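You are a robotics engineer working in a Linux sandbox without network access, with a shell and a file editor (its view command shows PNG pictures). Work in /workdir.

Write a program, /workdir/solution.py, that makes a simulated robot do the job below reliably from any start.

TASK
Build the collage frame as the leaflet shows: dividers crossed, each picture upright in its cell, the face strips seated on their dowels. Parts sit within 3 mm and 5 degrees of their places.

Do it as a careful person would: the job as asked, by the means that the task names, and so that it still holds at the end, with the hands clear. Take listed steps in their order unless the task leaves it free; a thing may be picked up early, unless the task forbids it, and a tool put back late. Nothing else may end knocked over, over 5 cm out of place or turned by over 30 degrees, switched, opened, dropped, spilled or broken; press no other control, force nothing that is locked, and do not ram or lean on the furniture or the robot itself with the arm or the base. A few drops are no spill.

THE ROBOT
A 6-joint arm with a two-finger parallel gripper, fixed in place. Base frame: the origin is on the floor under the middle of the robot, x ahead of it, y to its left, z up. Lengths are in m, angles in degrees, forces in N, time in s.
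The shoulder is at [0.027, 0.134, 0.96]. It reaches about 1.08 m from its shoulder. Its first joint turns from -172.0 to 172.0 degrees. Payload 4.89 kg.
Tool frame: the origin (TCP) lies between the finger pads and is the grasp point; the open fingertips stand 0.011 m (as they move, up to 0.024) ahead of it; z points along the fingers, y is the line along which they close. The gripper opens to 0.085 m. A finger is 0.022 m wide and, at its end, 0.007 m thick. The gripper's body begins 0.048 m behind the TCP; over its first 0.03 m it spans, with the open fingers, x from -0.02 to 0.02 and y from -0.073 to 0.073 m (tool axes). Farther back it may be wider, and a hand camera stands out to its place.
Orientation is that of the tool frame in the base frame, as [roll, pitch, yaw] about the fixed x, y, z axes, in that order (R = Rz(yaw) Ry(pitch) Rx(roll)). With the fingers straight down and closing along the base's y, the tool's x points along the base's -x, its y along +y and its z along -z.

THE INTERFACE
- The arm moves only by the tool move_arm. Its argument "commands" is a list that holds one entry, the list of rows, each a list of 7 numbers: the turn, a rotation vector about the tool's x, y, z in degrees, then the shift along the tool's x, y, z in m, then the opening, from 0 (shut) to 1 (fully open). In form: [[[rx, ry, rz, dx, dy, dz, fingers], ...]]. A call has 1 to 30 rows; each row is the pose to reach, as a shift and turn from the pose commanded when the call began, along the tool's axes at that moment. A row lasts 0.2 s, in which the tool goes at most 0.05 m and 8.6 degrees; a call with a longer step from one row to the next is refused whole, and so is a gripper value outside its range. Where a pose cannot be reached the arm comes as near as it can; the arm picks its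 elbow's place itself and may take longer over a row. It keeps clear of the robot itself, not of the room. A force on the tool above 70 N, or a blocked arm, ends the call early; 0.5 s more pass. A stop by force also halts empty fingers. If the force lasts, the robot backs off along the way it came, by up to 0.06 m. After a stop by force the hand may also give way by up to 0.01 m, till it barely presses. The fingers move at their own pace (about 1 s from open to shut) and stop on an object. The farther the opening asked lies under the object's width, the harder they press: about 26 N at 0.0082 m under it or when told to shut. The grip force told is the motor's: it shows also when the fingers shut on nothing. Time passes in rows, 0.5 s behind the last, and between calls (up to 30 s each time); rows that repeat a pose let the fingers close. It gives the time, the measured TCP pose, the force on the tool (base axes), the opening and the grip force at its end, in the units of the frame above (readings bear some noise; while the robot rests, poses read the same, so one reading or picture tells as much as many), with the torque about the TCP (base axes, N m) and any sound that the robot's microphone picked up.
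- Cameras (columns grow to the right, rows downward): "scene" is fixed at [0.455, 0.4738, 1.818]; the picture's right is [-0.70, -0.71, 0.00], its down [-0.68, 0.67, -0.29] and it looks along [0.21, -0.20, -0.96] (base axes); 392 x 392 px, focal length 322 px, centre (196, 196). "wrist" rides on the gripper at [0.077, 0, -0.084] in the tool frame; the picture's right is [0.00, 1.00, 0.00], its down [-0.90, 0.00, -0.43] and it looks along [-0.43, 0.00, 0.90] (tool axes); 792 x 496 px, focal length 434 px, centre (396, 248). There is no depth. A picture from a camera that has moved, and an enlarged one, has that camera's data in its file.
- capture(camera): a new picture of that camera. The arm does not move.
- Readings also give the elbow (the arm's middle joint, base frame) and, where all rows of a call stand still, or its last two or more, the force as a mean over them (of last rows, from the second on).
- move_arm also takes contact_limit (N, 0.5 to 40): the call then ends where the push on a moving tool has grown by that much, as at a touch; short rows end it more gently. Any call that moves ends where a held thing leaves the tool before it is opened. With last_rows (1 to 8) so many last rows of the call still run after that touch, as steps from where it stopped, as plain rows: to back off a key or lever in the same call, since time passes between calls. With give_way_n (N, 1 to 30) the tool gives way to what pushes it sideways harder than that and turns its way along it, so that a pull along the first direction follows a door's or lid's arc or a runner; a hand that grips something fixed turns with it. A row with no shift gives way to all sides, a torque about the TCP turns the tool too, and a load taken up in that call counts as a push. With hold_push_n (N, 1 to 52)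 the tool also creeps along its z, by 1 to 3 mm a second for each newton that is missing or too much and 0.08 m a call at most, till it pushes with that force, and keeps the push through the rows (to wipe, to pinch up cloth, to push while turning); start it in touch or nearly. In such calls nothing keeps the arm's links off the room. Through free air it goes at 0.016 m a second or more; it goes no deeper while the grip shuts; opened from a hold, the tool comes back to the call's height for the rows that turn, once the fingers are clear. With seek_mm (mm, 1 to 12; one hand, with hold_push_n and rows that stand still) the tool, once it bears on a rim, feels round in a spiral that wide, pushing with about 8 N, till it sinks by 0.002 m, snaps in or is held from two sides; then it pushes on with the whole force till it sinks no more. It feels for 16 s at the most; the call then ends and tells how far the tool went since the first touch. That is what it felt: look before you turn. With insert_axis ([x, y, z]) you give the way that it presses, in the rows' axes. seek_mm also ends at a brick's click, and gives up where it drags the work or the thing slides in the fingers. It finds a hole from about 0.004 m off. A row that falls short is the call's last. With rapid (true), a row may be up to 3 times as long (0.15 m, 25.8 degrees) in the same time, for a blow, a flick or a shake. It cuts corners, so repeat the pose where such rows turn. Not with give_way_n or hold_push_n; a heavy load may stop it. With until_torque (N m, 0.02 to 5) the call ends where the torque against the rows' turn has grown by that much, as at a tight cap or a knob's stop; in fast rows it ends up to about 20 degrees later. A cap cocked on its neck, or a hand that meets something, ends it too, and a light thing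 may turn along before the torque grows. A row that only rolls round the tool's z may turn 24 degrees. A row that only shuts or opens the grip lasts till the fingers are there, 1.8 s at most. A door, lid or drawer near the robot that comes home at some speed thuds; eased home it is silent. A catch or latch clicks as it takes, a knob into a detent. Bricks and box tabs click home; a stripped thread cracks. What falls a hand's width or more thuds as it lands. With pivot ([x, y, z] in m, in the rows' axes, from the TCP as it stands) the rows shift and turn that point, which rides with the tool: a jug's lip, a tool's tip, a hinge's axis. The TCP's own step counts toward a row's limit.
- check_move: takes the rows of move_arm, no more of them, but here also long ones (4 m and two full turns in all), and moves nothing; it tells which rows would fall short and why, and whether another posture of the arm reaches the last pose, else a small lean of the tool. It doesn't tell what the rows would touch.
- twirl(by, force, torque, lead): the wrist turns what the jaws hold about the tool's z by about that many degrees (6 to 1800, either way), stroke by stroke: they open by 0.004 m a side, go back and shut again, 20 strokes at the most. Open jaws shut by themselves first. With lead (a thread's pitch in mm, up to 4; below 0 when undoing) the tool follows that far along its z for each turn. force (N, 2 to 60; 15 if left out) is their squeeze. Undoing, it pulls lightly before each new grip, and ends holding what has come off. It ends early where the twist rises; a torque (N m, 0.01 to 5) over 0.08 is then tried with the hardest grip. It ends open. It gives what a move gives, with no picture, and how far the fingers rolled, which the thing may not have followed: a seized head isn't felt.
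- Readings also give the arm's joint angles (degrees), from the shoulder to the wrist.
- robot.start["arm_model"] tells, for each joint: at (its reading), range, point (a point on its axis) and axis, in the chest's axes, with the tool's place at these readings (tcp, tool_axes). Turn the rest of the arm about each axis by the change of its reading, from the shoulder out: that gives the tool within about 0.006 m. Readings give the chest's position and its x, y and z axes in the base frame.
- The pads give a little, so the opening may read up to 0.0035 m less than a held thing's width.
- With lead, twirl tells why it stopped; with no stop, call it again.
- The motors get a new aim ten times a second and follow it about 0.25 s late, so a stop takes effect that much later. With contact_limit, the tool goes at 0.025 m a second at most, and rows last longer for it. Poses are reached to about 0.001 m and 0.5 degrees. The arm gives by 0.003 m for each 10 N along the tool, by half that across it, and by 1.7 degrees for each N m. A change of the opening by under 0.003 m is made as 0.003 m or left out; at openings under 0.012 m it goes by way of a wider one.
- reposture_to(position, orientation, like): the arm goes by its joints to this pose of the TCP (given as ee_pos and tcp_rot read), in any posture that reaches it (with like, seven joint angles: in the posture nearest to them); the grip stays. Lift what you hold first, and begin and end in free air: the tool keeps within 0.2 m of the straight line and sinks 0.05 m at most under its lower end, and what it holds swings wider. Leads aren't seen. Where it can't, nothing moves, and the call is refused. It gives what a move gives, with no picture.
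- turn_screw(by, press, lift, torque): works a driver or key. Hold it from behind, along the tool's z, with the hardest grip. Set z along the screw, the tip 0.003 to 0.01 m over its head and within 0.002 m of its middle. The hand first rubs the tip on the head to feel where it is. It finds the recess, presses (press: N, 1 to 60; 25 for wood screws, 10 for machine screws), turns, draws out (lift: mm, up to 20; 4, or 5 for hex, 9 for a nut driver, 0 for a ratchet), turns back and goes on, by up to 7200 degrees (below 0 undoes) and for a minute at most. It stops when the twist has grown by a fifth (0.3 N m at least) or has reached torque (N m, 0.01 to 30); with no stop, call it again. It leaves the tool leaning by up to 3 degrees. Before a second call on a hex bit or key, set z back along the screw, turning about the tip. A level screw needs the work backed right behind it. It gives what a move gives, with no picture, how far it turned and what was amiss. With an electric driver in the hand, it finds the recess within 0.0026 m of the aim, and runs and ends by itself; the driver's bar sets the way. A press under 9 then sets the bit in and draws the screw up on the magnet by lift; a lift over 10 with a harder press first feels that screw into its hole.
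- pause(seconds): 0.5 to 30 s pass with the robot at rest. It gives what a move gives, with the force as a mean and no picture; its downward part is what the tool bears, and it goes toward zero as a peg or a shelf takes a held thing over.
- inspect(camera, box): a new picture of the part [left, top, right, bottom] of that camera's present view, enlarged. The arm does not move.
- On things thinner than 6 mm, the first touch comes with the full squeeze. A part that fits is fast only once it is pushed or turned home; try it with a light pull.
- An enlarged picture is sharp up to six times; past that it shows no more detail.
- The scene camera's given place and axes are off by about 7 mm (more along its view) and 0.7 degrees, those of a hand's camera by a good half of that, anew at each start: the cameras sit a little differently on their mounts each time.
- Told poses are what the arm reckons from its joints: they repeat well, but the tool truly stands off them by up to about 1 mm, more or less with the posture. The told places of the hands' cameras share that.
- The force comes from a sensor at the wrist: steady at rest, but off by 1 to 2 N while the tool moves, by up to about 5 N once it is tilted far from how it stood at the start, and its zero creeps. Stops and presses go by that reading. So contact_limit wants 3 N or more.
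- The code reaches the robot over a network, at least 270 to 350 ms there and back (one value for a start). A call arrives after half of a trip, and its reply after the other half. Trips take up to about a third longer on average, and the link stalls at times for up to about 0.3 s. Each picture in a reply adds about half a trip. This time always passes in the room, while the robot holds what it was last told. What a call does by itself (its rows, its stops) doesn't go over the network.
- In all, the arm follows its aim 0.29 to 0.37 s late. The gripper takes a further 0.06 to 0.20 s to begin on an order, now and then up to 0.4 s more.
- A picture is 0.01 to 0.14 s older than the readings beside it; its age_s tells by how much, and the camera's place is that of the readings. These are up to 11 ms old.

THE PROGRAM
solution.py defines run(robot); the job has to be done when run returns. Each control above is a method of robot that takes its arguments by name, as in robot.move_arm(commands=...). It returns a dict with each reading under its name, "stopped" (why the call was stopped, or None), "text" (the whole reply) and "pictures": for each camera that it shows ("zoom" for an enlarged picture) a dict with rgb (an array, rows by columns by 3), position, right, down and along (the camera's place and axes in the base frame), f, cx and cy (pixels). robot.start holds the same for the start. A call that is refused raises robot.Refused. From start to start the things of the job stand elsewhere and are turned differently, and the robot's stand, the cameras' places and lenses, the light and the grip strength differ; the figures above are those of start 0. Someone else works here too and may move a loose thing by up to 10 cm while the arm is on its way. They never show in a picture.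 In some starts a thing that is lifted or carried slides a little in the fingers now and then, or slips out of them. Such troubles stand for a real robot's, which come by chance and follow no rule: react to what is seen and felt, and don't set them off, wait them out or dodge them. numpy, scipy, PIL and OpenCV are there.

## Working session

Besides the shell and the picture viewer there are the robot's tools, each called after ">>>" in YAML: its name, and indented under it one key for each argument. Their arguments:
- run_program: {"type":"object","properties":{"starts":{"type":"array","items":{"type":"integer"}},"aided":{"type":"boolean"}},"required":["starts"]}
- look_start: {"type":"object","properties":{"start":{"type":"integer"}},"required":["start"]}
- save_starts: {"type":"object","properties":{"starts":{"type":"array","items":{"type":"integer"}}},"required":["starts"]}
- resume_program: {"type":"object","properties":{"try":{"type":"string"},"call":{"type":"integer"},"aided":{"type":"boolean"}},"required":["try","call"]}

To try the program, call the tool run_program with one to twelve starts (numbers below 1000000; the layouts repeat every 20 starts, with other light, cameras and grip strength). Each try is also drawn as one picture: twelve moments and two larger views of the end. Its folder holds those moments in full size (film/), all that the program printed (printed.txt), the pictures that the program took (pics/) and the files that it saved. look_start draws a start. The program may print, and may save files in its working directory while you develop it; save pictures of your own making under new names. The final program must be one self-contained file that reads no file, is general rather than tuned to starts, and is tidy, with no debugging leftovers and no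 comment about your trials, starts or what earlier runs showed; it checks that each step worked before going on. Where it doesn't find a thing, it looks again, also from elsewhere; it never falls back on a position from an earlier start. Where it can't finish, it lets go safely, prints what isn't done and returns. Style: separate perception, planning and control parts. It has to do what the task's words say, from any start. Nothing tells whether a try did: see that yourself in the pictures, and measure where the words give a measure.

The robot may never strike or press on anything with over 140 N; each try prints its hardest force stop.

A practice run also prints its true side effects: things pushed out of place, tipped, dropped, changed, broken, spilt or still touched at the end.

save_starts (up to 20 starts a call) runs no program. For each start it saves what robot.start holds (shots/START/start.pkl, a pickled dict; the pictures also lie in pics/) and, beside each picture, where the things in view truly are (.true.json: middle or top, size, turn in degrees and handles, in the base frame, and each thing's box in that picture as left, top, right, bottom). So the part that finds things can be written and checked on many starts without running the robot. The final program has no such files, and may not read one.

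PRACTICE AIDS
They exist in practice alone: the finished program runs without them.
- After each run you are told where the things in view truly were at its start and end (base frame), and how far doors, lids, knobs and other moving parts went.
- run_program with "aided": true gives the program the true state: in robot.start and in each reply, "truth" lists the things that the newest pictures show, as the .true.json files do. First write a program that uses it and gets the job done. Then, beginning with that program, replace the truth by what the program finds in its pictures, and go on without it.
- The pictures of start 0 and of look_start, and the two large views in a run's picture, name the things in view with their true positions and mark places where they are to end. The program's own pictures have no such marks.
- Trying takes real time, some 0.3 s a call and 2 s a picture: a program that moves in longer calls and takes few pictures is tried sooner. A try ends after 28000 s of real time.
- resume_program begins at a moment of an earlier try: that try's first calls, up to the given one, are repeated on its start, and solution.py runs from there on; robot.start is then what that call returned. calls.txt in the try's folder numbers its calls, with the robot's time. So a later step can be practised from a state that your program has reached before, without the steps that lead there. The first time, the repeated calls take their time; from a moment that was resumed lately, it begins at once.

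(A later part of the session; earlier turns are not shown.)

View /workdir/runs/048_start352/film.png

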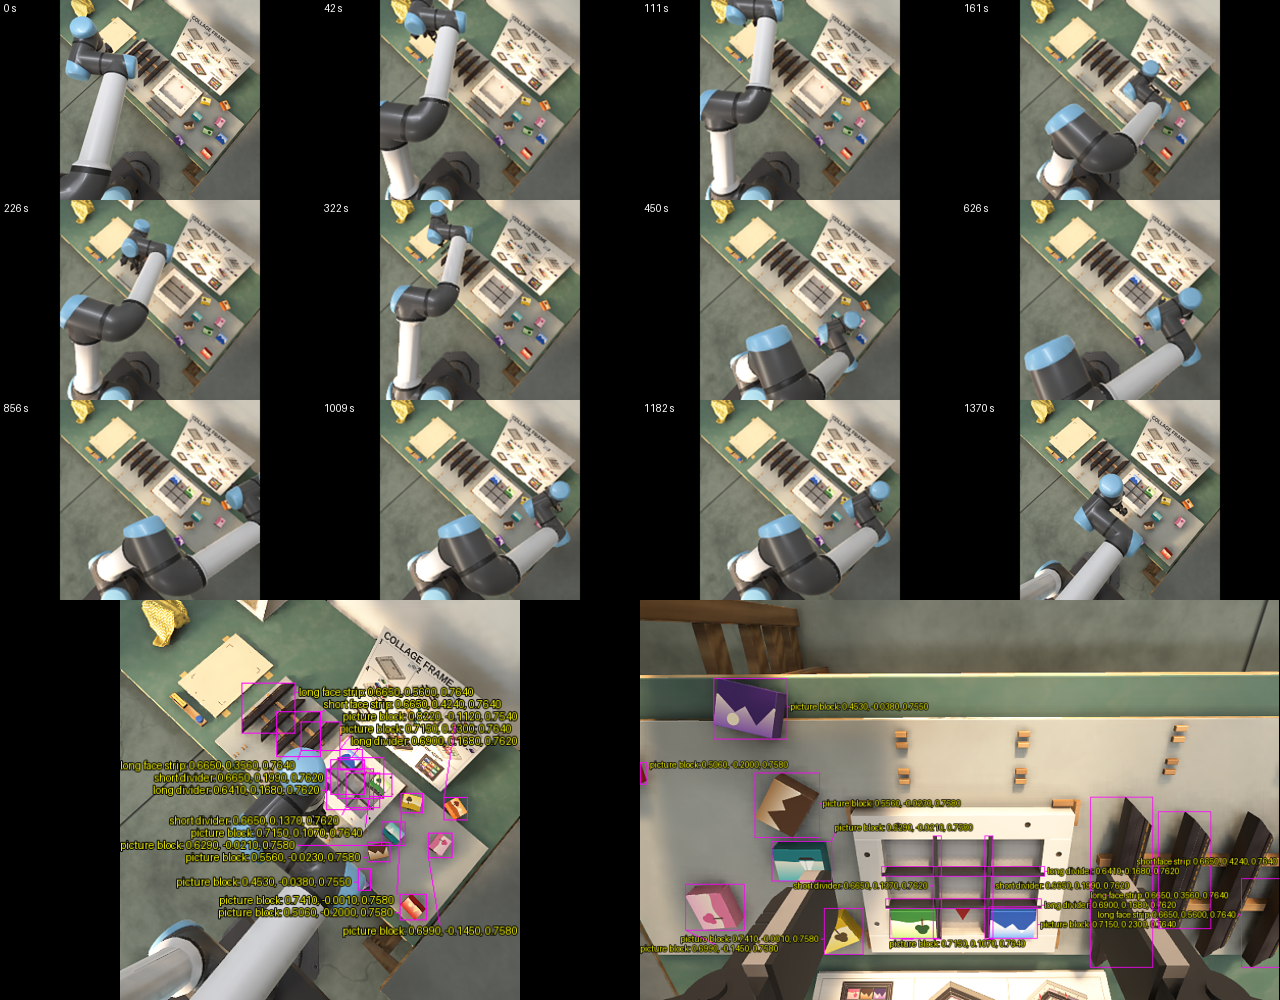

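```bash
cd /workdir && cat dev/p7_build.py
```

```text
# ======================================================================================
# Control: handling the parts
# ======================================================================================

# Where to aim (mm along and across a divider, degrees) when it has not gone in at the first try.
NUDGES = np.array([(0, 0, 0), (0, 0, 0), (0.5, 0, 0), (-0.5, 0, 0), (0, 0.35, 0), (0, -0.35, 0),
                   (0, 0, 0.2), (0, 0, -0.2), (1, 0, 0), (-1, 0, 0)])


def height_above(kind, p, seat):
    """How far the highest corner of a part at p is above where it would be in its seat."""
    return (apply(p, kind.shape.corners) - apply(seat, kind.shape.corners))[:, 2].max()


def misfit(kind, p, seat):
    """How far the underside of a part at p lies beside its seat, in units of what is good enough."""
    ends = np.array([(x, 0, -1) for x in both(1)]) * kind.size / 2
    if kind.family == "strip":
        ends = np.array([(x, DOWEL_Y * MM, -(9 + DOWEL_LENGTH) * MM) for x in kind.marks])
    return np.max(np.abs(apply(inverse(seat) @ p, ends) - ends)[:, :2] / (0.3 * MM, 0.24 * MM))


class Handler(Scout):
    """Picks parts up, turns them over and puts them down."""

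    @property
    def carried(self):
        """The held part, with its pose in the base frame."""
        return replace(self.held, pose=self.arm.tool @ self.held.pose)

    def check_hold(self):
        """Measures how the part sits in the fingers. Returns the view."""
        view = self.look()
        fit = track_held(view, self.held)
        if fit.quality < 0.45:
            raise Mishap(f"the {self.held.name} is not in the fingers as it should be")
        self.held.pose = inverse(view.tool) @ fit.pose
        return view

    def check_picture(self, view):
        """Makes sure that a block in the fingers shows the picture that it was taken for, and the right way up."""
        part, doubt = read_block([view], self.carried.pose) or (None, 0.0)
        if doubt < -1.0 and (part.picture is not self.held.picture or gap(part.pose, self.carried.pose)[1] > 90):
            self.held = replace(part, pose=inverse(view.tool) @ part.pose)
            raise Mishap("the block in the fingers is not what it was taken for")

    def check_lying(self, part):
        """Makes sure that the part still lies where it was seen, and measures it once more."""
        fit = track_part(self.look(), part, self.bench.solids(part))
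        if fit.quality < 0.25 or gap(fit.pose, part.pose)[0] > 3 * MM:
            raise Mishap(f"the {part.name} has moved")
        part.pose = fit.pose

    def pick(self, part, grasp, *other_widths):
        arm = self.arm
        self.travel(part.pose @ grasp.hold @ shift(z=-APPROACH))
        arm.set_opening(grasp.opening)
        self.check_lying(part)
        tool, deeper = part.pose @ grasp.hold, 3 * MM if grasp.depth < 4 * MM else 0.0
        arm.settle(tool @ shift(z=-APPROACH))
        if arm.feel(tool @ shift(z=deeper), limit=4.0):
            if (inverse(tool) @ arm.tool)[2, 3] < -2 * MM:
                raise Mishap(f"the fingers met something on their way to the {part.name}")
            arm.move(raised(arm.aim, MM))
        self.bench.loose.remove(part)
        if not arm.close_on(grasp.width, *other_widths):
            self.bench.refuted.append(part)
            raise Mishap(f"the fingers did not close on the {part.name}")
        self.held = replace(part, pose=inverse(grasp.hold))
        arm.move(raised(arm.aim, 0.025), step=0.006)

    def release(self):
        """Lets go and draws the fingers back."""
        self.held = None
        self.arm.set_opening(min(self.arm.width + RELEASE, FULL_OPENING))
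        self.arm.move(self.arm.aim @ shift(z=-0.03), step=0.008)

    def lower(self, spot, deeper=0.0):
        """Brings the held part down to this pose, or till it touches."""
        tool = spot @ inverse(self.held.pose)
        self.travel(raised(tool, 0.02))
        self.arm.feel(raised(tool, -deeper), limit=5.0, step=0.0025)

    def put_down(self, spot):
        self.lower(spot, deeper=3 * MM if np.abs(spot[2, :3]).max() > 0.999 else 0.0)
        self.bench.loose.append(self.carried)
        self.release()

    def parking(self, place):
        """A spot at which to put the held part down as it is held, if possible upright."""
        part, obstacles = self.carried, self.bench.obstacles()
        grasp = Grasp(inverse(self.held.pose), self.arm.width, self.arm.width + RELEASE)
        for stance in (s for s in STOPOVERS[part.kind.family] if lean_of(-(s @ grasp.hold)[:3, 2]) < MOST_LEAN):
            if plan := self.planner.parking(part, place, [grasp], stance, obstacles):
                return plan[1]
        raise Mishap(f"found no room to put the {part.name} down")

    def stand_up(self, part, place, grasp):
        """Takes a flat divider by its edges, lets it topple onto a pad, grips its faces and stands it on the mat."""
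        arm, kind = self.arm, part.kind
        self.pick(part, grasp)
        tilted = self.planner.upswing(self.held)
        if tilted is None:
            raise Mishap(f"found no room to turn the {part.name}")
        path = [tilted(tilt) for tilt in np.linspace(-90, RESTING_TILT, 20)]
        self.travel(path[0])
        arm.follow(path)
        for peak in TOPPLE_TILTS:
            arm.set_opening(kind.size[2] + 4 * MM)
            arm.follow([tilted(peak - short) for short in (11, 7, 4, 2, 1, 0, 0, 6, 12)] + path[-1:] * 2)
            toppled = arm.close_on(kind.size[1])
            if toppled or not arm.spans(kind.size[2]):
                break
        arm.follow(path[::-1])
        if not toppled:
            arm.close_on(kind.size[2])
            raise Mishap(f"the {part.name} did not topple in the fingers")
        self.held.pose = inverse(make_hold(kind, -Z, Y, 0.014, 0.0, 0.0))
        self.lower(self.parking(place), deeper=5 * MM)
        arm.move(raised(arm.aim, MM))
        arm.set_opening(kind.size[1] + RELEASE)
        arm.close_on(kind.size[1])
        self.bench.loose.append(self.carried)
        self.release()

    def slide(self, part, hold, corners):
        """Draws a part through these poses under the shut fingers, and looks how far it has come."""
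        arm, tool, path = self.arm, part.pose @ hold, [part.pose] * 5 + polyline(corners, 0.0015)
        self.travel(raised(tool, APPROACH))
        self.check_lying(part)
        arm.set_opening(0.0)
        if not arm.feel(raised(tool, -0.005), limit=4.0):
            raise Mishap(f"the fingers did not meet the {part.name}")
        arm.follow([p @ inverse(corners[0]) @ arm.aim for p in path], hold_push_n=6.0)      # the push builds up at rest
        arm.move(raised(arm.aim, APPROACH), step=0.008)
        arm.set_opening(FULL_OPENING)
        self.bench.loose.remove(part)
        views = self.look_closely(path[len(path) // 2])
        finds = [find_again(views, replace(part, pose=p), self.bench) for p in path[:4:-20] + path[:1]]
        seen = max(filter(None, finds), key=lambda find: find.merit, default=replace(part, pose=path[-1]))
        reached = np.argmin([gap(p, seen.pose)[0] for p in path])
        self.bench.jams += [p[:3, 3] for p in path[reached + 8:]]
        self.update(part, seen)

    def free_hand(self, place):
        """Puts down whatever is in the fingers, and takes the hand up."""
        if self.held and self.arm.grip:
            try:
                self.arm.move(raised(self.arm.aim, 0.02), step=0.006)
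                self.put_down(self.parking(place))
            except Mishap:
                if self.arm.grip:
                    self.arm.feel(raised(self.arm.aim, self.bench.case[2, 3] + TABLE - self.arm.aim[2, 3]), step=0.005)
        self.release()
        self.arm.move(self.planner.aloft(self.arm.aim, hand_points(FULL_OPENING)))
        self.arm.set_opening(FULL_OPENING)


# ======================================================================================
# Control: building
# ======================================================================================

TRIES = 18  # for each place; turning a part over takes some of them, and a search of the whole bench three


class Builder(Handler):
    """Takes the parts one by one and puts them in their places."""

    def level_on_rim(self, beside):
        """Presses the held divider on the rim beside its slots, which levels it and tells how deep it is held."""
        arm, on_rim, load = self.arm, raised(beside, -FLOOR), self.arm.force[2]
        stopped = arm.feel(raised(on_rim, -0.005) @ inverse(self.held.pose), limit=7.0, step=0.0025)
        if not stopped and arm.force[2] < load + 3.0:
            raise Mishap(f"the {self.held.name} did not meet the rim")
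        self.held.pose = inverse(arm.tool) @ raised(arm.tool @ self.held.pose, (on_rim - arm.tool @ self.held.pose)[2, 3])
        arm.move(raised(arm.aim, 0.01), step=0.005)

    def insert(self, place, seat):
        """Lines the held part up over its seat and lowers it in."""
        arm, kind, handling = self.arm, place.kind, HANDLING[place.kind.family]
        hover, aside = handling.hover * MM, shift(y=-handling.aside * MM)
        for x, y, yaw in NUDGES * handling.looseness:
            self.travel(raised(self.bench.case @ seat @ aside, hover + 0.009) @ inverse(self.held.pose))
            if kind.family == "divider":
                self.level_on_rim(self.bench.case @ seat @ aside)
            self.measure_case([self.check_hold()], [self.carried])
            hold, target = inverse(self.held.pose), self.bench.case @ seat @ shift(x * MM, y * MM) @ turn(Z, yaw)
            release = self.planner.release_height(kind, seat, hold, arm.width, self.bench.obstacles())
            if release is None:
                break
            if not arm.line_up(raised(target, hover) @ hold, lambda tool: misfit(kind, tool @ self.held.pose, target)):
                via = [shift(*target[:3, :3] @ (0, y * MM, z * MM - hover)) @ arm.aim for y, z in handling.via]
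                arm.feel(raised(arm.aim, release - hover), limit=6.0, step=0.002, via=via)
            if height_above(kind, arm.tool @ self.held.pose, target) < (handling.let_go + 1.5) * MM:
                return self.release()
            arm.move(raised(arm.aim, hover + 0.009 - (arm.tool @ self.held.pose - target)[2, 3]), step=0.006)
        raise Mishap(f"the {place.name} did not go in")

    def press(self, place):
        """Pushes a part home with the shut fingers. Returns how far it is then felt to stand above its seat."""
        arm, kind, target = self.arm, place.kind, self.bench.target(place)
        spots = {"divider": [(x, 0) for x in both(0.055)], "block": [(0, 0)]}.get(kind.family)
        arm.set_opening(0.0)
        obstacles, felt = self.bench.obstacles(), []
        for x, y in spots or [(x, DOWEL_Y * MM) for x in kind.marks]:
            top = shift(*apply(target, (x, y, kind.size[2] / 2)))
            tools = [top @ hand_turn(heading_of(target[:3, 0]) + way) @ shift(z=-fingertip(0)) for way in (0, 180, 90, 270)]
            tools = [tool for tool in tools if self.planner.room(raised(tool, 0.012), hand_points(0), obstacles) > 0]
            for tool in sorted(tools, key=lambda t: gap(t, arm.tool)[1])[:1]:
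                self.travel(raised(tool, 0.018))
                arm.feel(raised(tool, -0.012), limit=12.0 if spots else 30.0, step=0.003)
                felt.append(abs(arm.tool - tool)[2, 3])
                arm.move(raised(tool, 0.03))
        return max(felt, default=np.inf)

    def seat_height(self, place):
        """Looks how far the part stands above its seat; infinite if it is not there."""
        self.arm.set_opening(FULL_OPENING)
        views = self.look_closely(self.bench.target(place))
        self.measure_case(views, [Part(place.kind, self.bench.target(place))])
        target = self.bench.target(place)
        fit = track_seated(views, Part(place.kind, target), self.bench.solids())
        beside = np.linalg.norm((fit.pose - target)[:2, 3])
        return height_above(place.kind, fit.pose, target) if fit.quality > 0.4 and beside < 3 * MM else np.inf

    def confirm(self, place):
        """Checks that the part is home, and presses it if it is not quite."""
        height = self.seat_height(place)
        if 1.5 * MM < height < 0.012:
            felt = self.press(place)
            height = self.seat_height(place) - (1.5 * MM if felt < 1.2 * MM else 0.0)
        place.filled = height < 2.4 * MM
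        if not place.filled:
            place.doubts += 1
            self.bench.loose.append(Part(place.kind, self.bench.target(place), place.picture))
            raise Mishap(f"the {place.name} is not seated")

    def advance(self, place):
        """Gets a part into this place, or else into a stance from which that can be done."""
        self.arm.set_opening(FULL_OPENING)
        part = self.find(place)
        obstacles = self.bench.obstacles(part)
        home = any(np.less(gap(part.pose, self.bench.case @ seat), (4 * MM, 10)).all() for seat in seats_of(place))
        if home and place.doubts % 3 != 2:
            self.bench.loose.remove(part)
            self.confirm(place)
        elif plan := self.planner.direct_grasp(part, place, obstacles):
            self.pick(part, plan[0])
            view = self.check_hold()
            if place.picture:
                self.check_picture(view)
            self.insert(place, plan[1])
            self.confirm(place)
        elif grasp := self.planner.edge_grasp(part, obstacles):
            self.stand_up(part, place, grasp)
        elif plan := self.planner.detour(part, place, obstacles):
            self.pick(part, plan[0])
            self.put_down(plan[1])
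        elif plan := self.planner.slide_out(part, place, obstacles):
            self.slide(part, *plan)
        elif grasp := self.planner.slanted_grasp(part, obstacles):
            self.pick(part, grasp, *part.kind.size[1:])     # it may turn square to the pads
            self.put_down(self.parking(place))
        elif plan := self.planner.slide_clear(part, obstacles):
            self.slide(part, *plan)
        else:
            place.doubts = 0
            raise Mishap(f"found no way to take the {part.name}")

    def recover(self, place):
        """Frees the hand and looks at what has become of the things around it."""
        spot = self.arm.tool[:3, 3] + 0.02 * self.arm.tool[:3, 2]
        self.free_hand(place)
        self.search_around(np.r_[spot[:2], self.bench.case[2, 3] + FLOOR])

    def do_step(self, places):
        """Fills the places of one step of the leaflet. Returns whether they are all filled."""
        tries = dict.fromkeys(places, 0)

        def order(place):
            return tries[place] // 5, min(map(self.awkwardness, filter(place.takes, self.bench.loose)), default=99)

        while waiting := [place for place in places if not place.filled and tries[place] < TRIES]:
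            place = min(waiting, key=order)
            tries[place] += 1 if any(map(place.takes, self.bench.loose)) else 3
            try:
                self.advance(place)
            except Mishap as mishap:
                print(f"{place.name}: {mishap}")
                with suppress(Mishap):
                    self.recover(place)
        return all(place.filled for place in places)

    def build(self):
        self.look_round()
        for _, places in itertools.groupby(self.bench.places, key=lambda place: place.step):
            if not self.do_step(list(places)):
                break

    def finish(self):
        """Takes the hand well clear of the bench and tells what is left undone."""
        undone = [place for place in self.bench.places if not place.filled]
        with suppress(Mishap):
            self.free_hand(undone[0] if undone else None)
            self.travel(shift(*self.bench.case[:3, 3] + (-0.2, 0, 0.25)) @ hand_turn())
        print("Not done: " + ", ".join(place.name for place in undone) if undone else "The frame is built.")


def run(robot):
    builder = Builder(robot)
    try:
        builder.build()
    except Mishap as mishap:
        print(mishap)
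    finally:
        builder.finish()
```

```bash
cd /workdir && cat tmp/t_seq.py; python3 tmp/t_seq.py runs/048_start352 260 400 | head -150
```

```text
import sys,glob,json,os,numpy as np
d=sys.argv[1]; calls=[l.split() for l in open(d+'/calls.txt')]
T={int(c[0]):float(c[1]) for c in calls}; prev=0; out=[]; dur=[]
for c in calls:
    n=int(c[0]); dt=T[n]-T.get(n-1,0)
    if c[3]=='capture':
        f=f'{d}/pics/{n:03d}_wrist.json'; j=json.load(open(f)) if os.path.exists(f) else None
        if int(sys.argv[2])<=n<=int(sys.argv[3]): print(n,int(T[n]),j and np.round(np.array(j['position'])*1e3).astype(int).tolist(),j and np.round(j['along'],1).tolist(),'|',' '.join('%.1f'%x for x in dur))
        dur=[]
    else: dur.append(dt)
264 600 [664, 81, 953] [0.0, 0.7, -0.7] | 1.6 3.1 2.9 2.2
271 613 None None | 3.2 1.9 1.9 1.1 3.4 2.0
273 616 [557, -210, 906] [0.4, -0.0, -0.9] | 2.3
275 620 None None | 3.4
277 625 [556, -210, 890] [0.4, -0.0, -0.9] | 5.2
280 633 None None | 4.7 2.2
282 636 None None | 2.7
285 640 None None | 2.0 1.9
289 649 [749, 198, 983] [-0.0, 0.0, -1.0] | 3.4 2.9 2.2
291 654 [596, 232, 954] [0.7, -0.0, -0.7] | 4.5
296 662 [498, -162, 949] [0.6, 0.2, -0.7] | 2.3 2.2 1.8 1.7
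303 676 None None | 2.4 2.9 1.9 2.0 2.1 2.8
305 680 [584, -50, 892] [0.1, -0.4, -0.9] | 3.2
312 697 [624, -44, 1057] [0.1, -0.0, -1.0] | 3.7 2.0 2.9 1.8 3.7 2.8
314 701 [569, -32, 1030] [0.6, -0.0, -0.8] | 3.2
317 707 None None | 1.9 4.1
319 711 [617, 7, 1037] [0.1, -0.5, -0.8] | 3.6
322 719 [647, -122, 978] [-0.0, 0.0, -1.0] | 5.7 2.3
331 741 [639, 4, 888] [0.0, -0.4, -0.9] | 1.5 3.4 2.9 1.9 2.0 1.5 3.5 4.5
333 744 [634, 108, 898] [0.5, -0.0, -0.9] | 2.3
335 747 None None | 3.4
337 753 None None | 5.4
340 760 None None | 4.4 2.3
342 764 None None | 3.5
348 777 [597, 107, 955] [0.7, 0.0, -0.7] | 6.4 1.9 1.2 1.6 2.1
350 780 None None | 2.2
352 784 None None | 3.3
354 789 None None | 5.3
357 794 None None | 2.1 2.2
359 798 None None | 3.6
365 811 None None | 6.2 1.9 1.2 1.5 2.1
367 813 None None | 2.1
369 817 None None | 3.3
371 823 None None | 5.3
374 827 None None | 2.0 2.4
376 831 [768, -116, 1058] [0.1, -0.0, -1.0] | 3.5
382 845 [770, -55, 1037] [0.1, -0.5, -0.8] | 6.2 1.9 1.2 1.6 2.1
384 847 None None | 2.1
386 851 None None | 3.4
388 856 None None | 5.2
391 861 None None | 2.0 2.2
393 865 None None | 3.5
399 878 None None | 6.4 2.0 1.1 1.6 2.1
```

```bash
cd /workdir && cat dev/p4c_grasp.py
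```

```text
# ======================================================================================
# Planning: grasps
# ======================================================================================

@dataclass(frozen=True)
class Handling:
    """How one family of parts is held and put in (mm)."""

    depths: tuple       # of the fingertips below the part's top, the best first
    plays: tuple        # between each pad and the part on the way down
    end_margin: float   # how far from its end the middle of the pads must stay
    end_in_view: float  # how far its end should lie beyond the hand camera, along the tool's x
    hover: float        # above its seat, while it is lined up
    aside: float        # outward of its seat, while it is measured
    let_go: float       # the most that it may be above its seat when the fingers open
    looseness: float    # its play in its seat, as a multiple of a divider's
    via: tuple = ()     # (y, z) from its seat on the way down, to pass its neighbours' mitres


HANDLING = {"divider": Handling((10, 8, 6), (6, 3.5, 2), 12, 1, 17, 12, 1, 1.0),
            "block": Handling((7, 5.5), (8, 5, 3), 12, 0, 21, 0, 10, 1.7),
            "strip": Handling((12.5, 11), (7, 4, 2.5), 35, 9, 21, 33, 4, 2.0, ((-3, 21), (-3, 12), (0, 12)))}
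SIDE_ROOM = 1.5 * MM    # between the open fingers and what is beside them
PLAIN_GRASP = 6.0       # a grasp that costs more is only used to put the part down for a better one
MOST_LEAN = 74          # degrees of the fingers from straight down, near the table
TOPPLE_TILTS = (18, 21, 25)     # degrees above level that tip over a divider standing on a pad
RESTING_TILT = 7                # at which it neither tips nor slides
PITCHES = (0, 8, -8, 16, -16, 25, -25, 35, 45, 60)
SIDE_DEPTHS = {"divider": (6, 3), "block": (12, 8), "strip": (20, 17)}

# The corners of the ways that a part may be drawn (mm along and across it): straight to any side, or out of a lane.
SLIDES = [[far * turn(Z, way)[:3, 0]] for far in (6, 10, 14, 20, 30) for way in range(0, 360, 45)]
SLIDES += [[aside * Y, aside * Y + way * far * X] for aside in spread(16, 2) for far in (40, 60, 80, 100) for way in both(1)]
GRAZE = 3 * MM      # how far a drawn part may seem to run into things; they guide it

# How a part may be let go on its way to upright, the best first. It falls onto the nearest face from there.
STOPOVERS = {"divider": [turn(X, roll) for roll in (0, 90, -90, 135, -135)],
             "block": [np.eye(4)] + [turn(axis, way * tilt) for tilt in (15, 30, 90, 100) for axis in (X, Y) for way in both(1)],
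             "strip": [turn(X, roll) for roll in (0, 12, -12, 24, -24, 32, -32, 40, -40, 90, 110, 115, 180)]}


@dataclass
class Grasp:
    hold: np.ndarray    # the tool in the part's axes
    width: float
    opening: float
    cost: float = 0.0
    depth: float = np.inf


def grip_box(kind, inward):
    """Middle and size of what the pads close on, and the depths to go to. An upturned strip offers its narrow underside."""
    if kind.family == "strip" and inward[2] > 0:
        return DOWEL_Y * MM * Y, kind.size - 6 * MM * Y, (6, 4.5)
    return np.zeros(3), kind.size, HANDLING[kind.family].depths if inward[2] else SIDE_DEPTHS[kind.family]


def make_hold(kind, inward, closing, depth, offset, pitch):
    """The tool's pose in the part's axes, with the fingertips this deep under the face that they pass."""
    along, (middle, size, _) = np.cross(closing, inward), grip_box(kind, inward)
    tips = pose(np.column_stack([along, closing, inward]), middle + offset * along + (depth - abs(inward @ size) / 2) * inward)
    return tips @ turn(Y, pitch) @ shift(z=-fingertip(abs(closing @ size)))


def lowest_axis(p):
    """That of a part's axes which points down the most."""
    return min((X, -X, Y, -Y, Z, -Z), key=lambda axis: p[2, :3] @ axis)


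def top_of(part):
    """The middle of that side of a part which is up."""
    return apply(part.pose, -lowest_axis(part.pose) * part.kind.size / 2)


def topples(kind, stance):
    """Whether this is a strip let go between its back and its side. From too high, it falls on its back again."""
    return kind.family == "strip" and 95 < lean_of(stance[:3, 2]) < 130


def slides_of(part, case):
    """The ways to draw a part, each as its poses at the corners. It may be turned square to the case on the first leg."""
    heading = heading_of(part.pose[:3, 0])
    skew = (heading_of(case[:3, 0]) - heading + 45) % 90 - 45
    for twist, corners in itertools.product((0, skew) if 1 < abs(skew) < 20 else (0,), SLIDES):
        rotation, moves = (turn(Z, twist) @ part.pose)[:3, :3], apply(turn(Z, heading + twist), corners) * MM
        yield [part.pose] + [pose(rotation, part.pose[:3, 3] + move) for move in moves if twist or move.any()]


def seats_of(place):
    return [place.seat, place.seat @ turn(Z, 180)] if place.kind.family == "divider" else [place.seat]


class GraspPlanner(Planner):
    """Chooses how to take a part, and how to bring it to its place."""

    def grasps(self, kind, inward, centred=False, pitches=PITCHES):
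        """The ways to take a part with the fingers pointing about along one of its axes, the best first."""
        handling, found = HANDLING[kind.family], []
        _, size, depths = grip_box(kind, inward)
        for closing in (X, -X, Y, -Y, Z, -Z):
            width, reach = abs(closing @ size), abs(np.cross(closing, inward) @ size) / 2
            if closing @ inward or width > 0.06:
                continue
            best = max(reach - self.optics.mount[0, 3] - handling.end_in_view * MM, -0.008) * (inward[2] < 0 and reach > 0.03)
            offsets = [x for x in best + spread(0.12, 0.008) if abs(x) < max(reach - handling.end_margin * MM, MM)]
            if kind.family == "strip" and closing[2]:
                offsets = [x for x in offsets if np.abs(kind.marks - x).min() > 0.017]
            offsets = (0, -0.004, 0.004) if centred else offsets
            for (deep, depth), (tight, play), offset, pitch in itertools.product(
                    enumerate(depths), enumerate(handling.plays), offsets, pitches):
                cost = deep + 1.2 * tight + abs(pitch) / 5 + max(offset - best, 4 * (best - offset)) / 0.016
                found.append((cost, closing, depth * MM, offset, pitch, width, width + 2 * play * MM))
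        for cost, closing, depth, offset, pitch, width, opening in sorted(found, key=lambda g: g[0]):
            yield Grasp(make_hold(kind, inward, closing, depth, offset, pitch), width, opening, cost, depth)

    def plain_grasps(self, part):
        """The grasps from above that are good enough to bring a part to its place."""
        upright = lean_of(part.pose[:3, 2]) < 55
        return itertools.takewhile(lambda grasp: upright and grasp.cost < PLAIN_GRASP, self.grasps(part.kind, -Z))

    def can_hold(self, p, grasp, obstacles, margin=SIDE_ROOM):
        """Whether the hand has room at a part at p and on its way there. The margin may be less below the fingers."""
        tool, hand = p @ grasp.hold, hand_points(grasp.opening + 2 * (SIDE_ROOM - margin))
        return (self.room(tool, hand, obstacles) >= margin and self.room(tool, hand_points(grasp.width), obstacles) > 0
                and all(self.room(tool @ shift(z=-APPROACH * k / 4), hand, obstacles) >= margin for k in (4, 3, 2, 1))
                and self.kinematics.joints(shift(0.004, 0, 0.06) @ tool) is not None)

    def difficulty(self, part):
        """The cost of the best plain grasp that the part offers where it lies; it is high if there is none."""
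        obstacles = self.bench.obstacles(part)
        costs = (grasp.cost for grasp in self.plain_grasps(part) if self.can_hold(part.pose, grasp, obstacles))
        return next(costs, PLAIN_GRASP + lean_of(part.pose[:3, 2]) // 55)

    def release_height(self, kind, seat, hold, width, obstacles):
        """The least height above its seat at which the hand has room with this part; None if it is too high."""
        tool = self.bench.case @ seat @ hold
        hand = np.vstack([hand_points(width), hand_points(width + RELEASE)])
        if self.kinematics.joints(shift(0.004, 0, 0.06) @ tool) is None:
            return None
        heights = np.arange(0, HANDLING[kind.family].let_go + 0.1, 0.5) * MM
        if self.room(raised(tool, heights[-1]), hand, obstacles) < 0.6 * MM:
            return None
        return next(h for h in heights if self.room(raised(tool, h), hand, obstacles) >= 0.6 * MM)

    def direct_grasp(self, part, place, obstacles):
        """(grasp, seat) to bring the part straight to its place, or None."""
        best, least = None, PLAIN_GRASP
        for grasp in itertools.takewhile(lambda g: g.cost < least, self.plain_grasps(part)):
            if not self.can_hold(part.pose, grasp, obstacles):
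                continue
            tight = 3 - min(self.room(part.pose @ grasp.hold, hand_points(grasp.opening), obstacles) / MM, 3)
            for seat in seats_of(place):
                height = self.release_height(part.kind, seat, grasp.hold, grasp.width, obstacles)
                if height is not None:
                    rolls = [self.kinematics.joints(p @ grasp.hold)[5] for p in (part.pose, self.bench.case @ seat)]
                    cost = grasp.cost + tight + 0.1 * height / MM + np.abs(rolls).sum() / 400
                    if cost < least:
                        best, least = (grasp, seat), cost
        return best

    def free_spots(self, part, stance, obstacles):
        """Poses in this stance with room around, the nearest first.

        A strip goes on the rails, a flat divider across the case, where it can be gripped deeply, and all else on the mat."""
        kind, body = part.kind, np.vstack([solid.corners for solid in part.kind.body])
        stance, room = raised(stance, -apply(stance, body)[:, 2].min()), 0.004
        if kind.family == "strip":
            ways = (0, 180, 12, 192, -12, 168) if topples(kind, stance) else (0, 180)
            spots = [shift(0, y * MM, RAIL_TOP) @ turn(Z, way) @ stance for y in range(200, 385, 12) for way in ways]
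        elif lies_flat(kind, stance):
            spots = [shift(0, y * MM) @ turn(Z, way) @ stance for y in (0, 61, -61) for way in (0, 180)]
        else:
            spots = [shift(x * MM, y * MM, MAT) @ turn(Z, way) @ stance for way in range(0, 360, 45)
                     for x in range(-165, 76, 24) for y in range(-390, 391, 30)]
            spots, room = [p for p in spots if np.all(np.abs(apply(p, body)[:, :2] + (0.035, 0)) < (0.155, 0.42))], 0.012
        spots = [self.bench.case @ spot for spot in spots]
        spots.sort(key=lambda p: np.linalg.norm(p[:3, 3] - part.pose[:3, 3]) + np.abs(p[:3, 0] - part.pose[:3, 0]).sum() / 20)
        return [p for p in spots if obstacles.clearance(apply(p, kind.shape.outline) + room * Z, room) > 0.95 * room]

    def parking(self, part, place, grasps, stance, obstacles):
        """(grasp, spot): one of these grasps, and a spot in this stance to let the part go and take it well again; or None."""
        spots = self.free_spots(part, stance, obstacles)[:150] if grasps else []

        @lru_cache(None)
        def good(k):
            if lean_of(stance[:3, 2]) > 1:
                return np.greater(gap(part.pose, spots[k]), (0.05, 20)).any()     # else nothing would be gained
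            return self.direct_grasp(replace(part, pose=spots[k]), place, obstacles)

        for drop, grasp in itertools.product((0, 1, 2) if topples(part.kind, stance) else (0, 2, 4), grasps):
            open_hand = replace(grasp, opening=grasp.width + RELEASE)
            roomy = (k for k, p in enumerate(spots) if self.can_hold(raised(p, drop * MM), open_hand, obstacles, 0.6 * MM))
            for k in filter(good, itertools.islice(roomy, 30)):
                return grasp, raised(spots[k], drop * MM)
        return None

    def detour(self, part, place, obstacles):
        """(grasp, spot) to put the part down in a better stance or where there is more room; or None."""
        kind = part.kind
        options = list(self.grasps(kind, lowest_axis(part.pose)))
        possible = lru_cache(None)(lambda k: self.can_hold(part.pose, options[k], obstacles, 0.6 * MM))
        for stance in (s for s in STOPOVERS[kind.family] if lean_of(s[:3, 2]) < lean_of(part.pose[:3, 2]) + 20):
            lowest = apply(stance, kind.shape.corners)[:, 2].min() - (0.016 if kind.family == "strip" else 0.003)
            clear = (g for k, g in enumerate(options) if lean_of(-(stance @ g.hold)[:3, 2]) < MOST_LEAN
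                     and apply(stance @ g.hold, hand_points(g.width))[:, 2].min() > lowest and possible(k))
            if plan := self.parking(part, place, list(itertools.islice(clear, 0, 84, 3)), stance, obstacles):
                return plan
        return None

    def slanted_grasp(self, part, obstacles):
        """A grasp across the corners, or a very shallow one, of a part that offers no other; or None."""
        corners, options = np.vstack([solid.corners for solid in part.kind.body]), []
        for roll in (0, 15, -15, 30, -30, 44, -44):
            squares = self.grasps(part.kind, lowest_axis(part.pose @ turn(X, roll)))
            for square, deeper in itertools.product(itertools.islice(squares, 600), (0.0, 0.003, 0.006) if roll else (-0.0025,)):
                hold = turn(X, roll) @ square.hold
                across = apply(inverse(hold), corners)[:, 1]
                width, cost = np.ptp(across), square.cost + abs(roll) / 15 - deeper / 0.002
                if square.depth + deeper > 2.9 * MM:
                    hold = hold @ shift(0, across.min() + width / 2, deeper)
                    options.append(Grasp(hold, width, width + square.opening - square.width, cost))
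        options.sort(key=lambda grasp: grasp.cost)
        return next((grasp for grasp in options if self.can_hold(part.pose, grasp, obstacles, 0.6 * MM)), None)

    def edge_grasp(self, part, obstacles):
        """A grasp across the middle of a divider that lies flat, with the fingertips well past it; or None."""
        if not lies_flat(part.kind, part.pose):
            return None
        options = self.grasps(part.kind, lowest_axis(part.pose), centred=True, pitches=(0,))
        options = [grasp for grasp in options if grasp.depth > 5 * MM and self.can_hold(part.pose, grasp, obstacles)]
        return min(options, key=lambda g: g.cost + abs(self.kinematics.joints(part.pose @ g.hold)[5]) / 400, default=None)

    def upswing(self, held):
        """How to swing the fingers up till a divider, held by its edges, would topple towards the palm; or None.

        Gives a function for the tool's pose at a tilt above level. The divider's lower edge comes onto the lower pad."""
        obstacles, points, way = self.bench.obstacles(), hand_points(0.024, held), np.sign(held.pose[1, 2])
        for x, height, y, pointing in itertools.product((-0.08, -0.13, -0.18), np.arange(0.17, 0.36, 0.02),
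                                                        (0.28, -0.25, 0.0), (135, 120, 150, -135, 105)):
            point = apply(self.bench.case, (x, y, MAT + height))
            start = shift(*point) @ hand_turn(heading_of(point - self.kinematics.base) + pointing - 90 * way)

            def tilted(tilt):
                return start @ turn(X, -way * (90 + tilt))

            if all(self.room(tilted(tilt), points, obstacles, 0.02) >= 0.02 for tilt in range(max(TOPPLE_TILTS), -91, -5)):
                return tilted
        return None

    def drawing(self, part, corners, obstacles):
        """(hold, corners) at which the shut fingers can draw a part along this way, or else its first leg; or None.

        A part that does not lie on its broad side may topple, and is looked at again after the first leg."""
        top, size = inverse(part.pose) @ shift(*top_of(part)) @ turn(Z, heading_of(part.pose[:3, 0])), part.kind.size
        steady, half_width = abs(lowest_axis(part.pose) @ size) == size.min(), np.abs(top[:3, 1]) @ size / 2 / MM
        spots = itertools.product(sorted(spread(12, 1.5), key=abs), (0, 25, -25, 50, -50), (0, 180, 90, 270))
        holds = [top @ shift(along * MM, aside * MM) @ hand_turn(twist) @ shift(z=-fingertip(0)) for aside, along, twist in spots
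                 if abs(along) * MM < size[0] / 2.5 and abs(aside) < half_width + (9 if twist % 180 else 5)]
        for margin, legs in itertools.product((2 * MM, 0.6 * MM), (corners, corners[:2]) if steady else (corners[:2],)):
            path = [part.pose] + polyline(legs, 0.005)[::-1]
            for hold in holds:
                if all(self.room(p @ hold, hand_points(0), obstacles) > margin for p in path):
                    return hold, legs
        return None

    def open_ways(self, part, obstacles):
        """The ways on which nothing stops a part and it stays on the table, the short and roomy ones first."""
        outline, jams, found = part.kind.shape.outline, np.reshape(self.bench.jams, (-1, 3)), []
        outward = np.clip(outline, -GRAZE, GRAZE) * (lowest_axis(part.pose) == 0)
        outward -= np.outer(outward @ part.pose[2, :3], part.pose[2, :3])
        for corners in slides_of(part, self.bench.case):
            path = [raised(p, 2 * MM) for p in polyline(corners, 0.005)]
            if ((inverse(self.bench.case) @ corners[-1])[0, 3] > TABLE_FRONT + 0.012
                    and all(obstacles.clearance(apply(p, outline - outward), MM) >= 0 for p in path)):
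                rubbing = [MM - obstacles.clearance(apply(p, outline + outward / 3), MM) for p in path]
                jammed = sum(np.sum(np.linalg.norm((jams - p[:3, 3])[:, :2], axis=1) < 1.5 * MM) for p in path)
                found.append((len(path) + 2 * len(corners) + (sum(rubbing) + 3 * rubbing[-1]) / MM + 5 * jammed, corners))
        return [corners for _, corners in sorted(found, key=lambda f: f[0])]

    def slide_out(self, part, place, obstacles):
        """(hold, corners) to draw a hemmed-in part to where it can be taken; or None."""
        grasps, ways = list(self.grasps(part.kind, lowest_axis(part.pose), pitches=(0,))), self.open_ways(part, obstacles)
        for play in HANDLING[part.kind.family].plays[1:]:
            probes = [g for g in grasps if g.depth == grasps[-1].depth and np.isclose(g.opening - g.width, 2 * play * MM)][::3]
            hopeful = (way for way in ways if any(self.can_hold(way[-1], grasp, obstacles, 0.6 * MM) for grasp in probes))
            for corners in itertools.islice(hopeful, 8):
                there = replace(part, pose=corners[-1])
                if self.direct_grasp(there, place, obstacles) or self.detour(there, place, obstacles):
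                    if plan := self.drawing(part, corners, obstacles):
                        return plan
        return None

    def slide_clear(self, part, obstacles):
        """(hold, corners) to draw a part off what it leans on, or anywhere with more room beside it; or None."""
        outline = part.kind.shape.outline
        level = apply(part.pose, outline)[:, 2].min() + 3 * MM
        walls = Obstacles([solid for solid, high in zip(obstacles.solids, obstacles.high) if high[2] > level])

        def space(p):
            return np.mean([walls.clearance(points * (1, 1, 0) + level * Z, 0.016)
                            for points in np.array_split(apply(p, outline[np.argsort(outline[:, 0])]), 6)])

        ways = sorted(self.open_ways(part, obstacles), key=lambda way: gap(way[0], way[-1])[0] / 15 - space(way[-1]))
        plans = (self.drawing(part, way, obstacles) for way in ways[:12] if space(way[-1]) > space(part.pose))
        return next(filter(None, plans), None)
```

```bash
cd /workdir && cat dev/p6_job.py dev/p3d_track.py
```

```text
# ======================================================================================
# Control: looking about
# ======================================================================================

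BENCH_GUESS = shift(0.72, 0.17, 0.769)      # only tells where to look first
SEARCH = [(0.04, 0.0), (0.04, 0.25), (0.04, -0.25), (-0.12, 0.12), (-0.12, -0.12), (0.04, 0.5), (0.04, -0.5)]
CALIBRATION = [(0.0, 0.13, 0.29, 0, 10), (0.08, 0.0, 0.27, 90, 20), (0.0, 0.0, 0.25, 160, 0), (0.0, 0.0, 0.23, 0, 32),
               (0.0, -0.13, 0.29, 0, 10), (-0.11, 0.0, 0.28, -100, 15)]
SURVEY = ([(-0.13, y, 0, 5) for y in (-0.38, -0.14, 0.14, 0.40)] + [(0.07, y, 0, 12) for y in (0.45, 0.22, -0.20, -0.40)]
          + [(x, y, heading, 15) for x, y, heading in ((-0.10, -0.42, -80), (0.0, -0.25, -80), (-0.12, -0.08, -80),
                                                       (-0.12, 0.12, 80), (0.0, 0.28, 80), (-0.10, 0.42, 80), (0.0, 0.52, 70))])
AROUND = [(-0.05, 0.0, 0, -5), (0.05, 0.0, 0, 25), (0.0, 0.06, 70, 22), (0.0, -0.06, -70, 22)]


class Scout:
    """Carries the hand camera about and keeps the picture of the bench up to date."""

    def __init__(self, robot):
        self.arm, self.optics, self.bench = Arm(robot), Optics(robot.start), Bench(BENCH_GUESS)
        self.planner = GraspPlanner(robot.start, self.optics, self.bench)
        self.held = None    # the part in the hand, with its pose in the tool's axes

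    def travel(self, goal):
        points = hand_points(max(self.arm.width, self.arm.opening), self.held)
        path = self.planner.route(self.arm.aim, goal, points)
        if path is None:
            raise Mishap("found no free way for the arm")
        stopped = self.arm.follow(path + [goal])
        if stopped:
            raise Mishap(f"the arm was stopped on its way ({stopped})")

    def look(self):
        return View(self.arm.picture(), self.optics, self.arm.tool, self.arm.width)

    def look_at(self, sights):
        """Views of (point, distance, heading, tilt), as far as they can be reached."""
        views = []
        for sight in sights:
            tool = self.planner.viewpoint(*sight)
            if tool is not None and self.planner.route(self.arm.aim, tool, hand_points(self.arm.opening)):
                self.travel(tool)
                views.append(self.look())
        return views

    def locate_case(self):
        """Finds the case and calibrates the hand camera on it."""
        for distance, (x, y) in itertools.product((0.5, 0.42), SEARCH):
            self.bench.case = BENCH_GUESS
            for view in self.look_at([(BENCH_GUESS[:3, 3] + (x, y, 0), distance, 0, 12)]):
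                rough = find_case(view, BENCH_GUESS[2, 3])
                if rough is not None:
                    self.bench.case = rough
                    views = self.look_at([(apply(rough, (x, y, 0)), *sight) for x, y, *sight in CALIBRATION])
                    case = calibrate(self.optics, views, rough)
                    if case is not None:
                        self.bench.case = case
                        return views
        raise Mishap("the frame's case was not found")

    def measure_case(self, views, in_front=()):
        case = track_case(views, self.bench, in_front)
        if case is not None:
            self.bench.case = case

    def survey(self, swing=0):
        sights = [(apply(self.bench.case, (x, y, MAT)), 0.35, heading + swing, tilt) for x, y, heading, tilt in SURVEY]
        return self.look_at(sights)

    def take_stock(self, views, least=GOOD_FIT):
        find_bars(views, self.bench, least)
        find_blocks(views, self.bench, least - 0.08)

    def look_round(self):
        """Finds the case, the leaflet and the loose parts."""
        views = self.locate_case() + self.survey()
        self.bench.leaflet = find_leaflet(views, self.bench)
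        self.take_stock(views)

    def look_closely(self, p, distance=0.22):
        """Views of a part at p from two sides, with its length across the picture."""
        outward = heading_of(p[:3, 3] - self.planner.kinematics.base)
        heading = outward + (heading_of(p[:3, 0]) - outward) % 180 - 90
        return self.look_at([(p[:3, 3], distance, heading, tilt) for tilt in (-12, 32)])

    def search_around(self, point):
        """Looks anew at everything near a point, and for whatever is missing there."""
        outward = heading_of(point - self.planner.kinematics.base)
        views = self.look_at([(point + (x, y, 0), 0.3, outward + heading, tilt) for x, y, heading, tilt in AROUND])
        self.measure_case(views)
        for part in [part for part in self.bench.loose if np.linalg.norm(part.pose[:3, 3] - point) < 0.16]:
            self.update(part, find_again(facing(views, part.kind, part.pose, 4), part, self.bench))
        self.take_stock(views)

    def update(self, part, seen):
        """Replaces what was known of a part by what was seen of it, which may be nothing."""
        self.bench.loose = [other for other in self.bench.loose
                            if other is not part and not (seen and seen.picture and other.picture is seen.picture)]
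        if seen:
            self.bench.loose.append(seen)

    def awkwardness(self, part):
        """What lies on the frame has to go first; what is hemmed in or has to be turned over goes last."""
        on_frame = np.all(np.abs(apply(inverse(self.bench.case), part.pose[:3, 3])[:2]) < (0.11, 0.13))
        return -1.0 if on_frame else self.planner.difficulty(part) + (part.merit < GOOD_FIT + 0.15) / 2

    def find(self, place):
        """A part for this place, measured from close by. If none is known, it looks all over and in the place itself."""
        for attempt in range(6):
            in_place = Part(place.kind, self.bench.target(place), place.picture) if attempt % 3 == 1 else None
            nearest_first = sorted(filter(place.takes, self.bench.loose), key=lambda part: gap(part.pose, self.bench.case)[0])
            part = min(nearest_first, key=self.awkwardness, default=in_place)
            if part is None:
                views = self.survey(swing=25 * (attempt // 2 - 1))
                self.measure_case(views)
                self.take_stock(views, FAINT_FIT)
                if not any(map(place.takes, self.bench.loose)):
                    self.bench.refuted.clear()
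                continue
            seen = find_again(self.look_closely(part.pose), part, self.bench, FAINT_FIT if part is in_place else GOOD_FIT)
            self.update(part, seen)
            if seen and place.takes(seen):
                return seen
            self.bench.refuted.append(part)
            self.search_around(part.pose[:3, 3])
        raise Mishap(f"no {place.name} was found")


# ======================================================================================
# Perception: checking on known things
# ======================================================================================

NEARBY = (twists(x=spread(6, 1), y=spread(6, 1), yaw=spread(3, 1)), twists(x=spread(2, 1), z=spread(4, 1), pitch=spread(3, 1)))


def style_of(kind):
    return "colour" if kind is BLOCK else "dark"


def lies_flat(kind, p):
    """Whether it is a divider that lies on one of its faces."""
    return kind.family == "divider" and abs(p[2, 1]) > 0.8


def find_again(views, part, bench, least=GOOD_FIT):
    """The part as close views show it at about its known place, however it lies now; None if it is not there."""
    others, supports = bench.solids(part), bench.supports(part)
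    seed = shift(*part.pose[:3, 3]) @ turn(Z, heading_of(part.pose[:3, 0]))
    if part.kind is BLOCK:
        fit = fit_shape(views, BLOCK.shape, "colour", search_shape(views, BLOCK.shape, "colour", part.pose, NEARBY, others),
                        leeway(3, 3, 3, 5, 5, 5), others=others)
        merit, p = (fit.quality, fit.pose) if fit.quality > GOOD_FIT + 0.1 else fit_block(views, seed, others, supports)
        reading = read_block(views, p) if merit > least - 0.08 else None
        return reading and replace(reading[0], merit=merit)
    merit, p = judge_bar(views, part.kind, search_shape(views, part.kind.shape, "dark", part.pose, NEARBY, others), others)
    merit *= settled(Part(part.kind, p), supports)
    if merit < SURE_FIT:
        merit, p = max((merit, p), fit_bar(views, part.kind, seed, others, supports), key=lambda r: r[0])
    if lies_flat(part.kind, p) and abs(p[2, 2]) < 0.26:     # a slight roll of its narrow face hardly shows
        p = p @ turn(X, np.degrees(np.arctan(p[2, 2] / p[2, 1])))
    return replace(part, pose=p, merit=merit) if merit > least else None


def track_part(view, part, others):
    """Fits a part that is expected to lie where it was, to one more view."""
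    return fit_shape([view], part.kind.shape, style_of(part.kind), part.pose, leeway(1, 1, 0.4, 0.5, 0.5, 0.7), others=others)


def track_held(view, held):
    """Fits the part in the fingers. The pads keep it in line, but it may slide and swivel between them."""
    shape, style, about = held.kind.shape, style_of(held.kind), inverse(held.pose)
    guess, reaches = view.tool @ held.pose, (2, 1, 0.5, 0.3)
    if held.kind.family == "divider":   # seen edge-on, it shows neither its depth nor its swivel
        slack, grid, pitches = leeway(3, 0.5, 0.02, 0.1, 0.02, 0.02), twists(x=spread(14, 0.5), y=spread(1, 0.5)), (0,)
    else:
        slack, grid = leeway(3, 0.5, 1.5, 0.5, 2, 0.05), twists(x=spread(12, 1), z=spread(8, 2), pitch=spread(8, 2))
        pitches = (0, -14, 14, -28, 28)

    def plausibility(fit):
        return fit.quality - gap(guess, fit.pose)[1] / 150

    best = fit_shape([view], shape, style, guess, slack, reaches, about=about)
    if best.quality < SURE_FIT:
        starts = [search_shape([view], shape, style, guess @ about @ turn(Y, pitch) @ held.pose, [grid], about=about)
                  for pitch in pitches]
        rival = max((fit_shape([view], shape, style, p, slack, reaches, about=about) for p in starts), key=plausibility)
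        best = rival if plausibility(rival) > plausibility(best) + 0.04 else best
    if style == "dark":     # the two edges of an end face lie close together and are easily confused
        p = search_shape([view], shape, style, best.pose, [twists(x=spread(3, 0.2))], about=about, play=0.2 * MM)
        best = fit_shape([view], shape, style, p, slack, (0.6, 0.4, 0.3), about=about)
    return best


def track_seated(views, part, others):
    """Fits a part that has been let go in its place, where it may have stuck on the way down."""
    shape, style, slack = part.kind.shape, style_of(part.kind), leeway(1, 1, 2, 2, 2, 1)
    grid = twists(z=np.arange(0, 10.1, 1), pitch=spread(6, 0.75), roll=spread(12, 3) if part.kind is BLOCK else (0,))
    home, raised_up = (fit_shape(views, shape, style, p, slack, (1.5, 1.0, 0.6), others)
                       for p in (part.pose, search_shape(views, shape, style, part.pose, [grid], others)))
    return raised_up if raised_up.quality > home.quality + 0.05 else home


def track_case(views, bench, in_front=()):
    """The pose of the case, which lies loose between its corner stops on a loose mat; None if the views do not tell."""
    def fitted(p):
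        others = [solid for part in [*replace(bench, case=p).parts(), *in_front] for solid in part.solids]
        return fit_shape(views, CASE, "light", p, leeway(1.5, 1.5, 1, 0.15, 0.15, 0.7), (2.5, 1.2, 0.6, 0.4), others)

    fit = fitted(bench.case)
    if fit.quality > 0.5 and fit.matched > 40:
        return fit.pose
    # It may have been pushed along: each round dark spot near one of its holes is tried as that hole.
    middle = bench.case[:3, 3]
    spots = [spot for view in views[:2] for spot in view.onto_level(view.dark_spots(3.2 * MM * view.scale(middle)), middle[2])]
    fits = [fitted(shift(*spot) @ turn(Z, yaw) @ shift(*-hole) @ bench.case) for spot in spots
            for hole in apply(bench.case, HOLES) if np.linalg.norm(spot - hole) < 0.05 for yaw in (0, -2, 2)]
    fit = max(fits, key=lambda f: f.quality * f.matched, default=fit)
    return fit.pose if fit.quality > 0.65 and fit.matched > 30 else None
```

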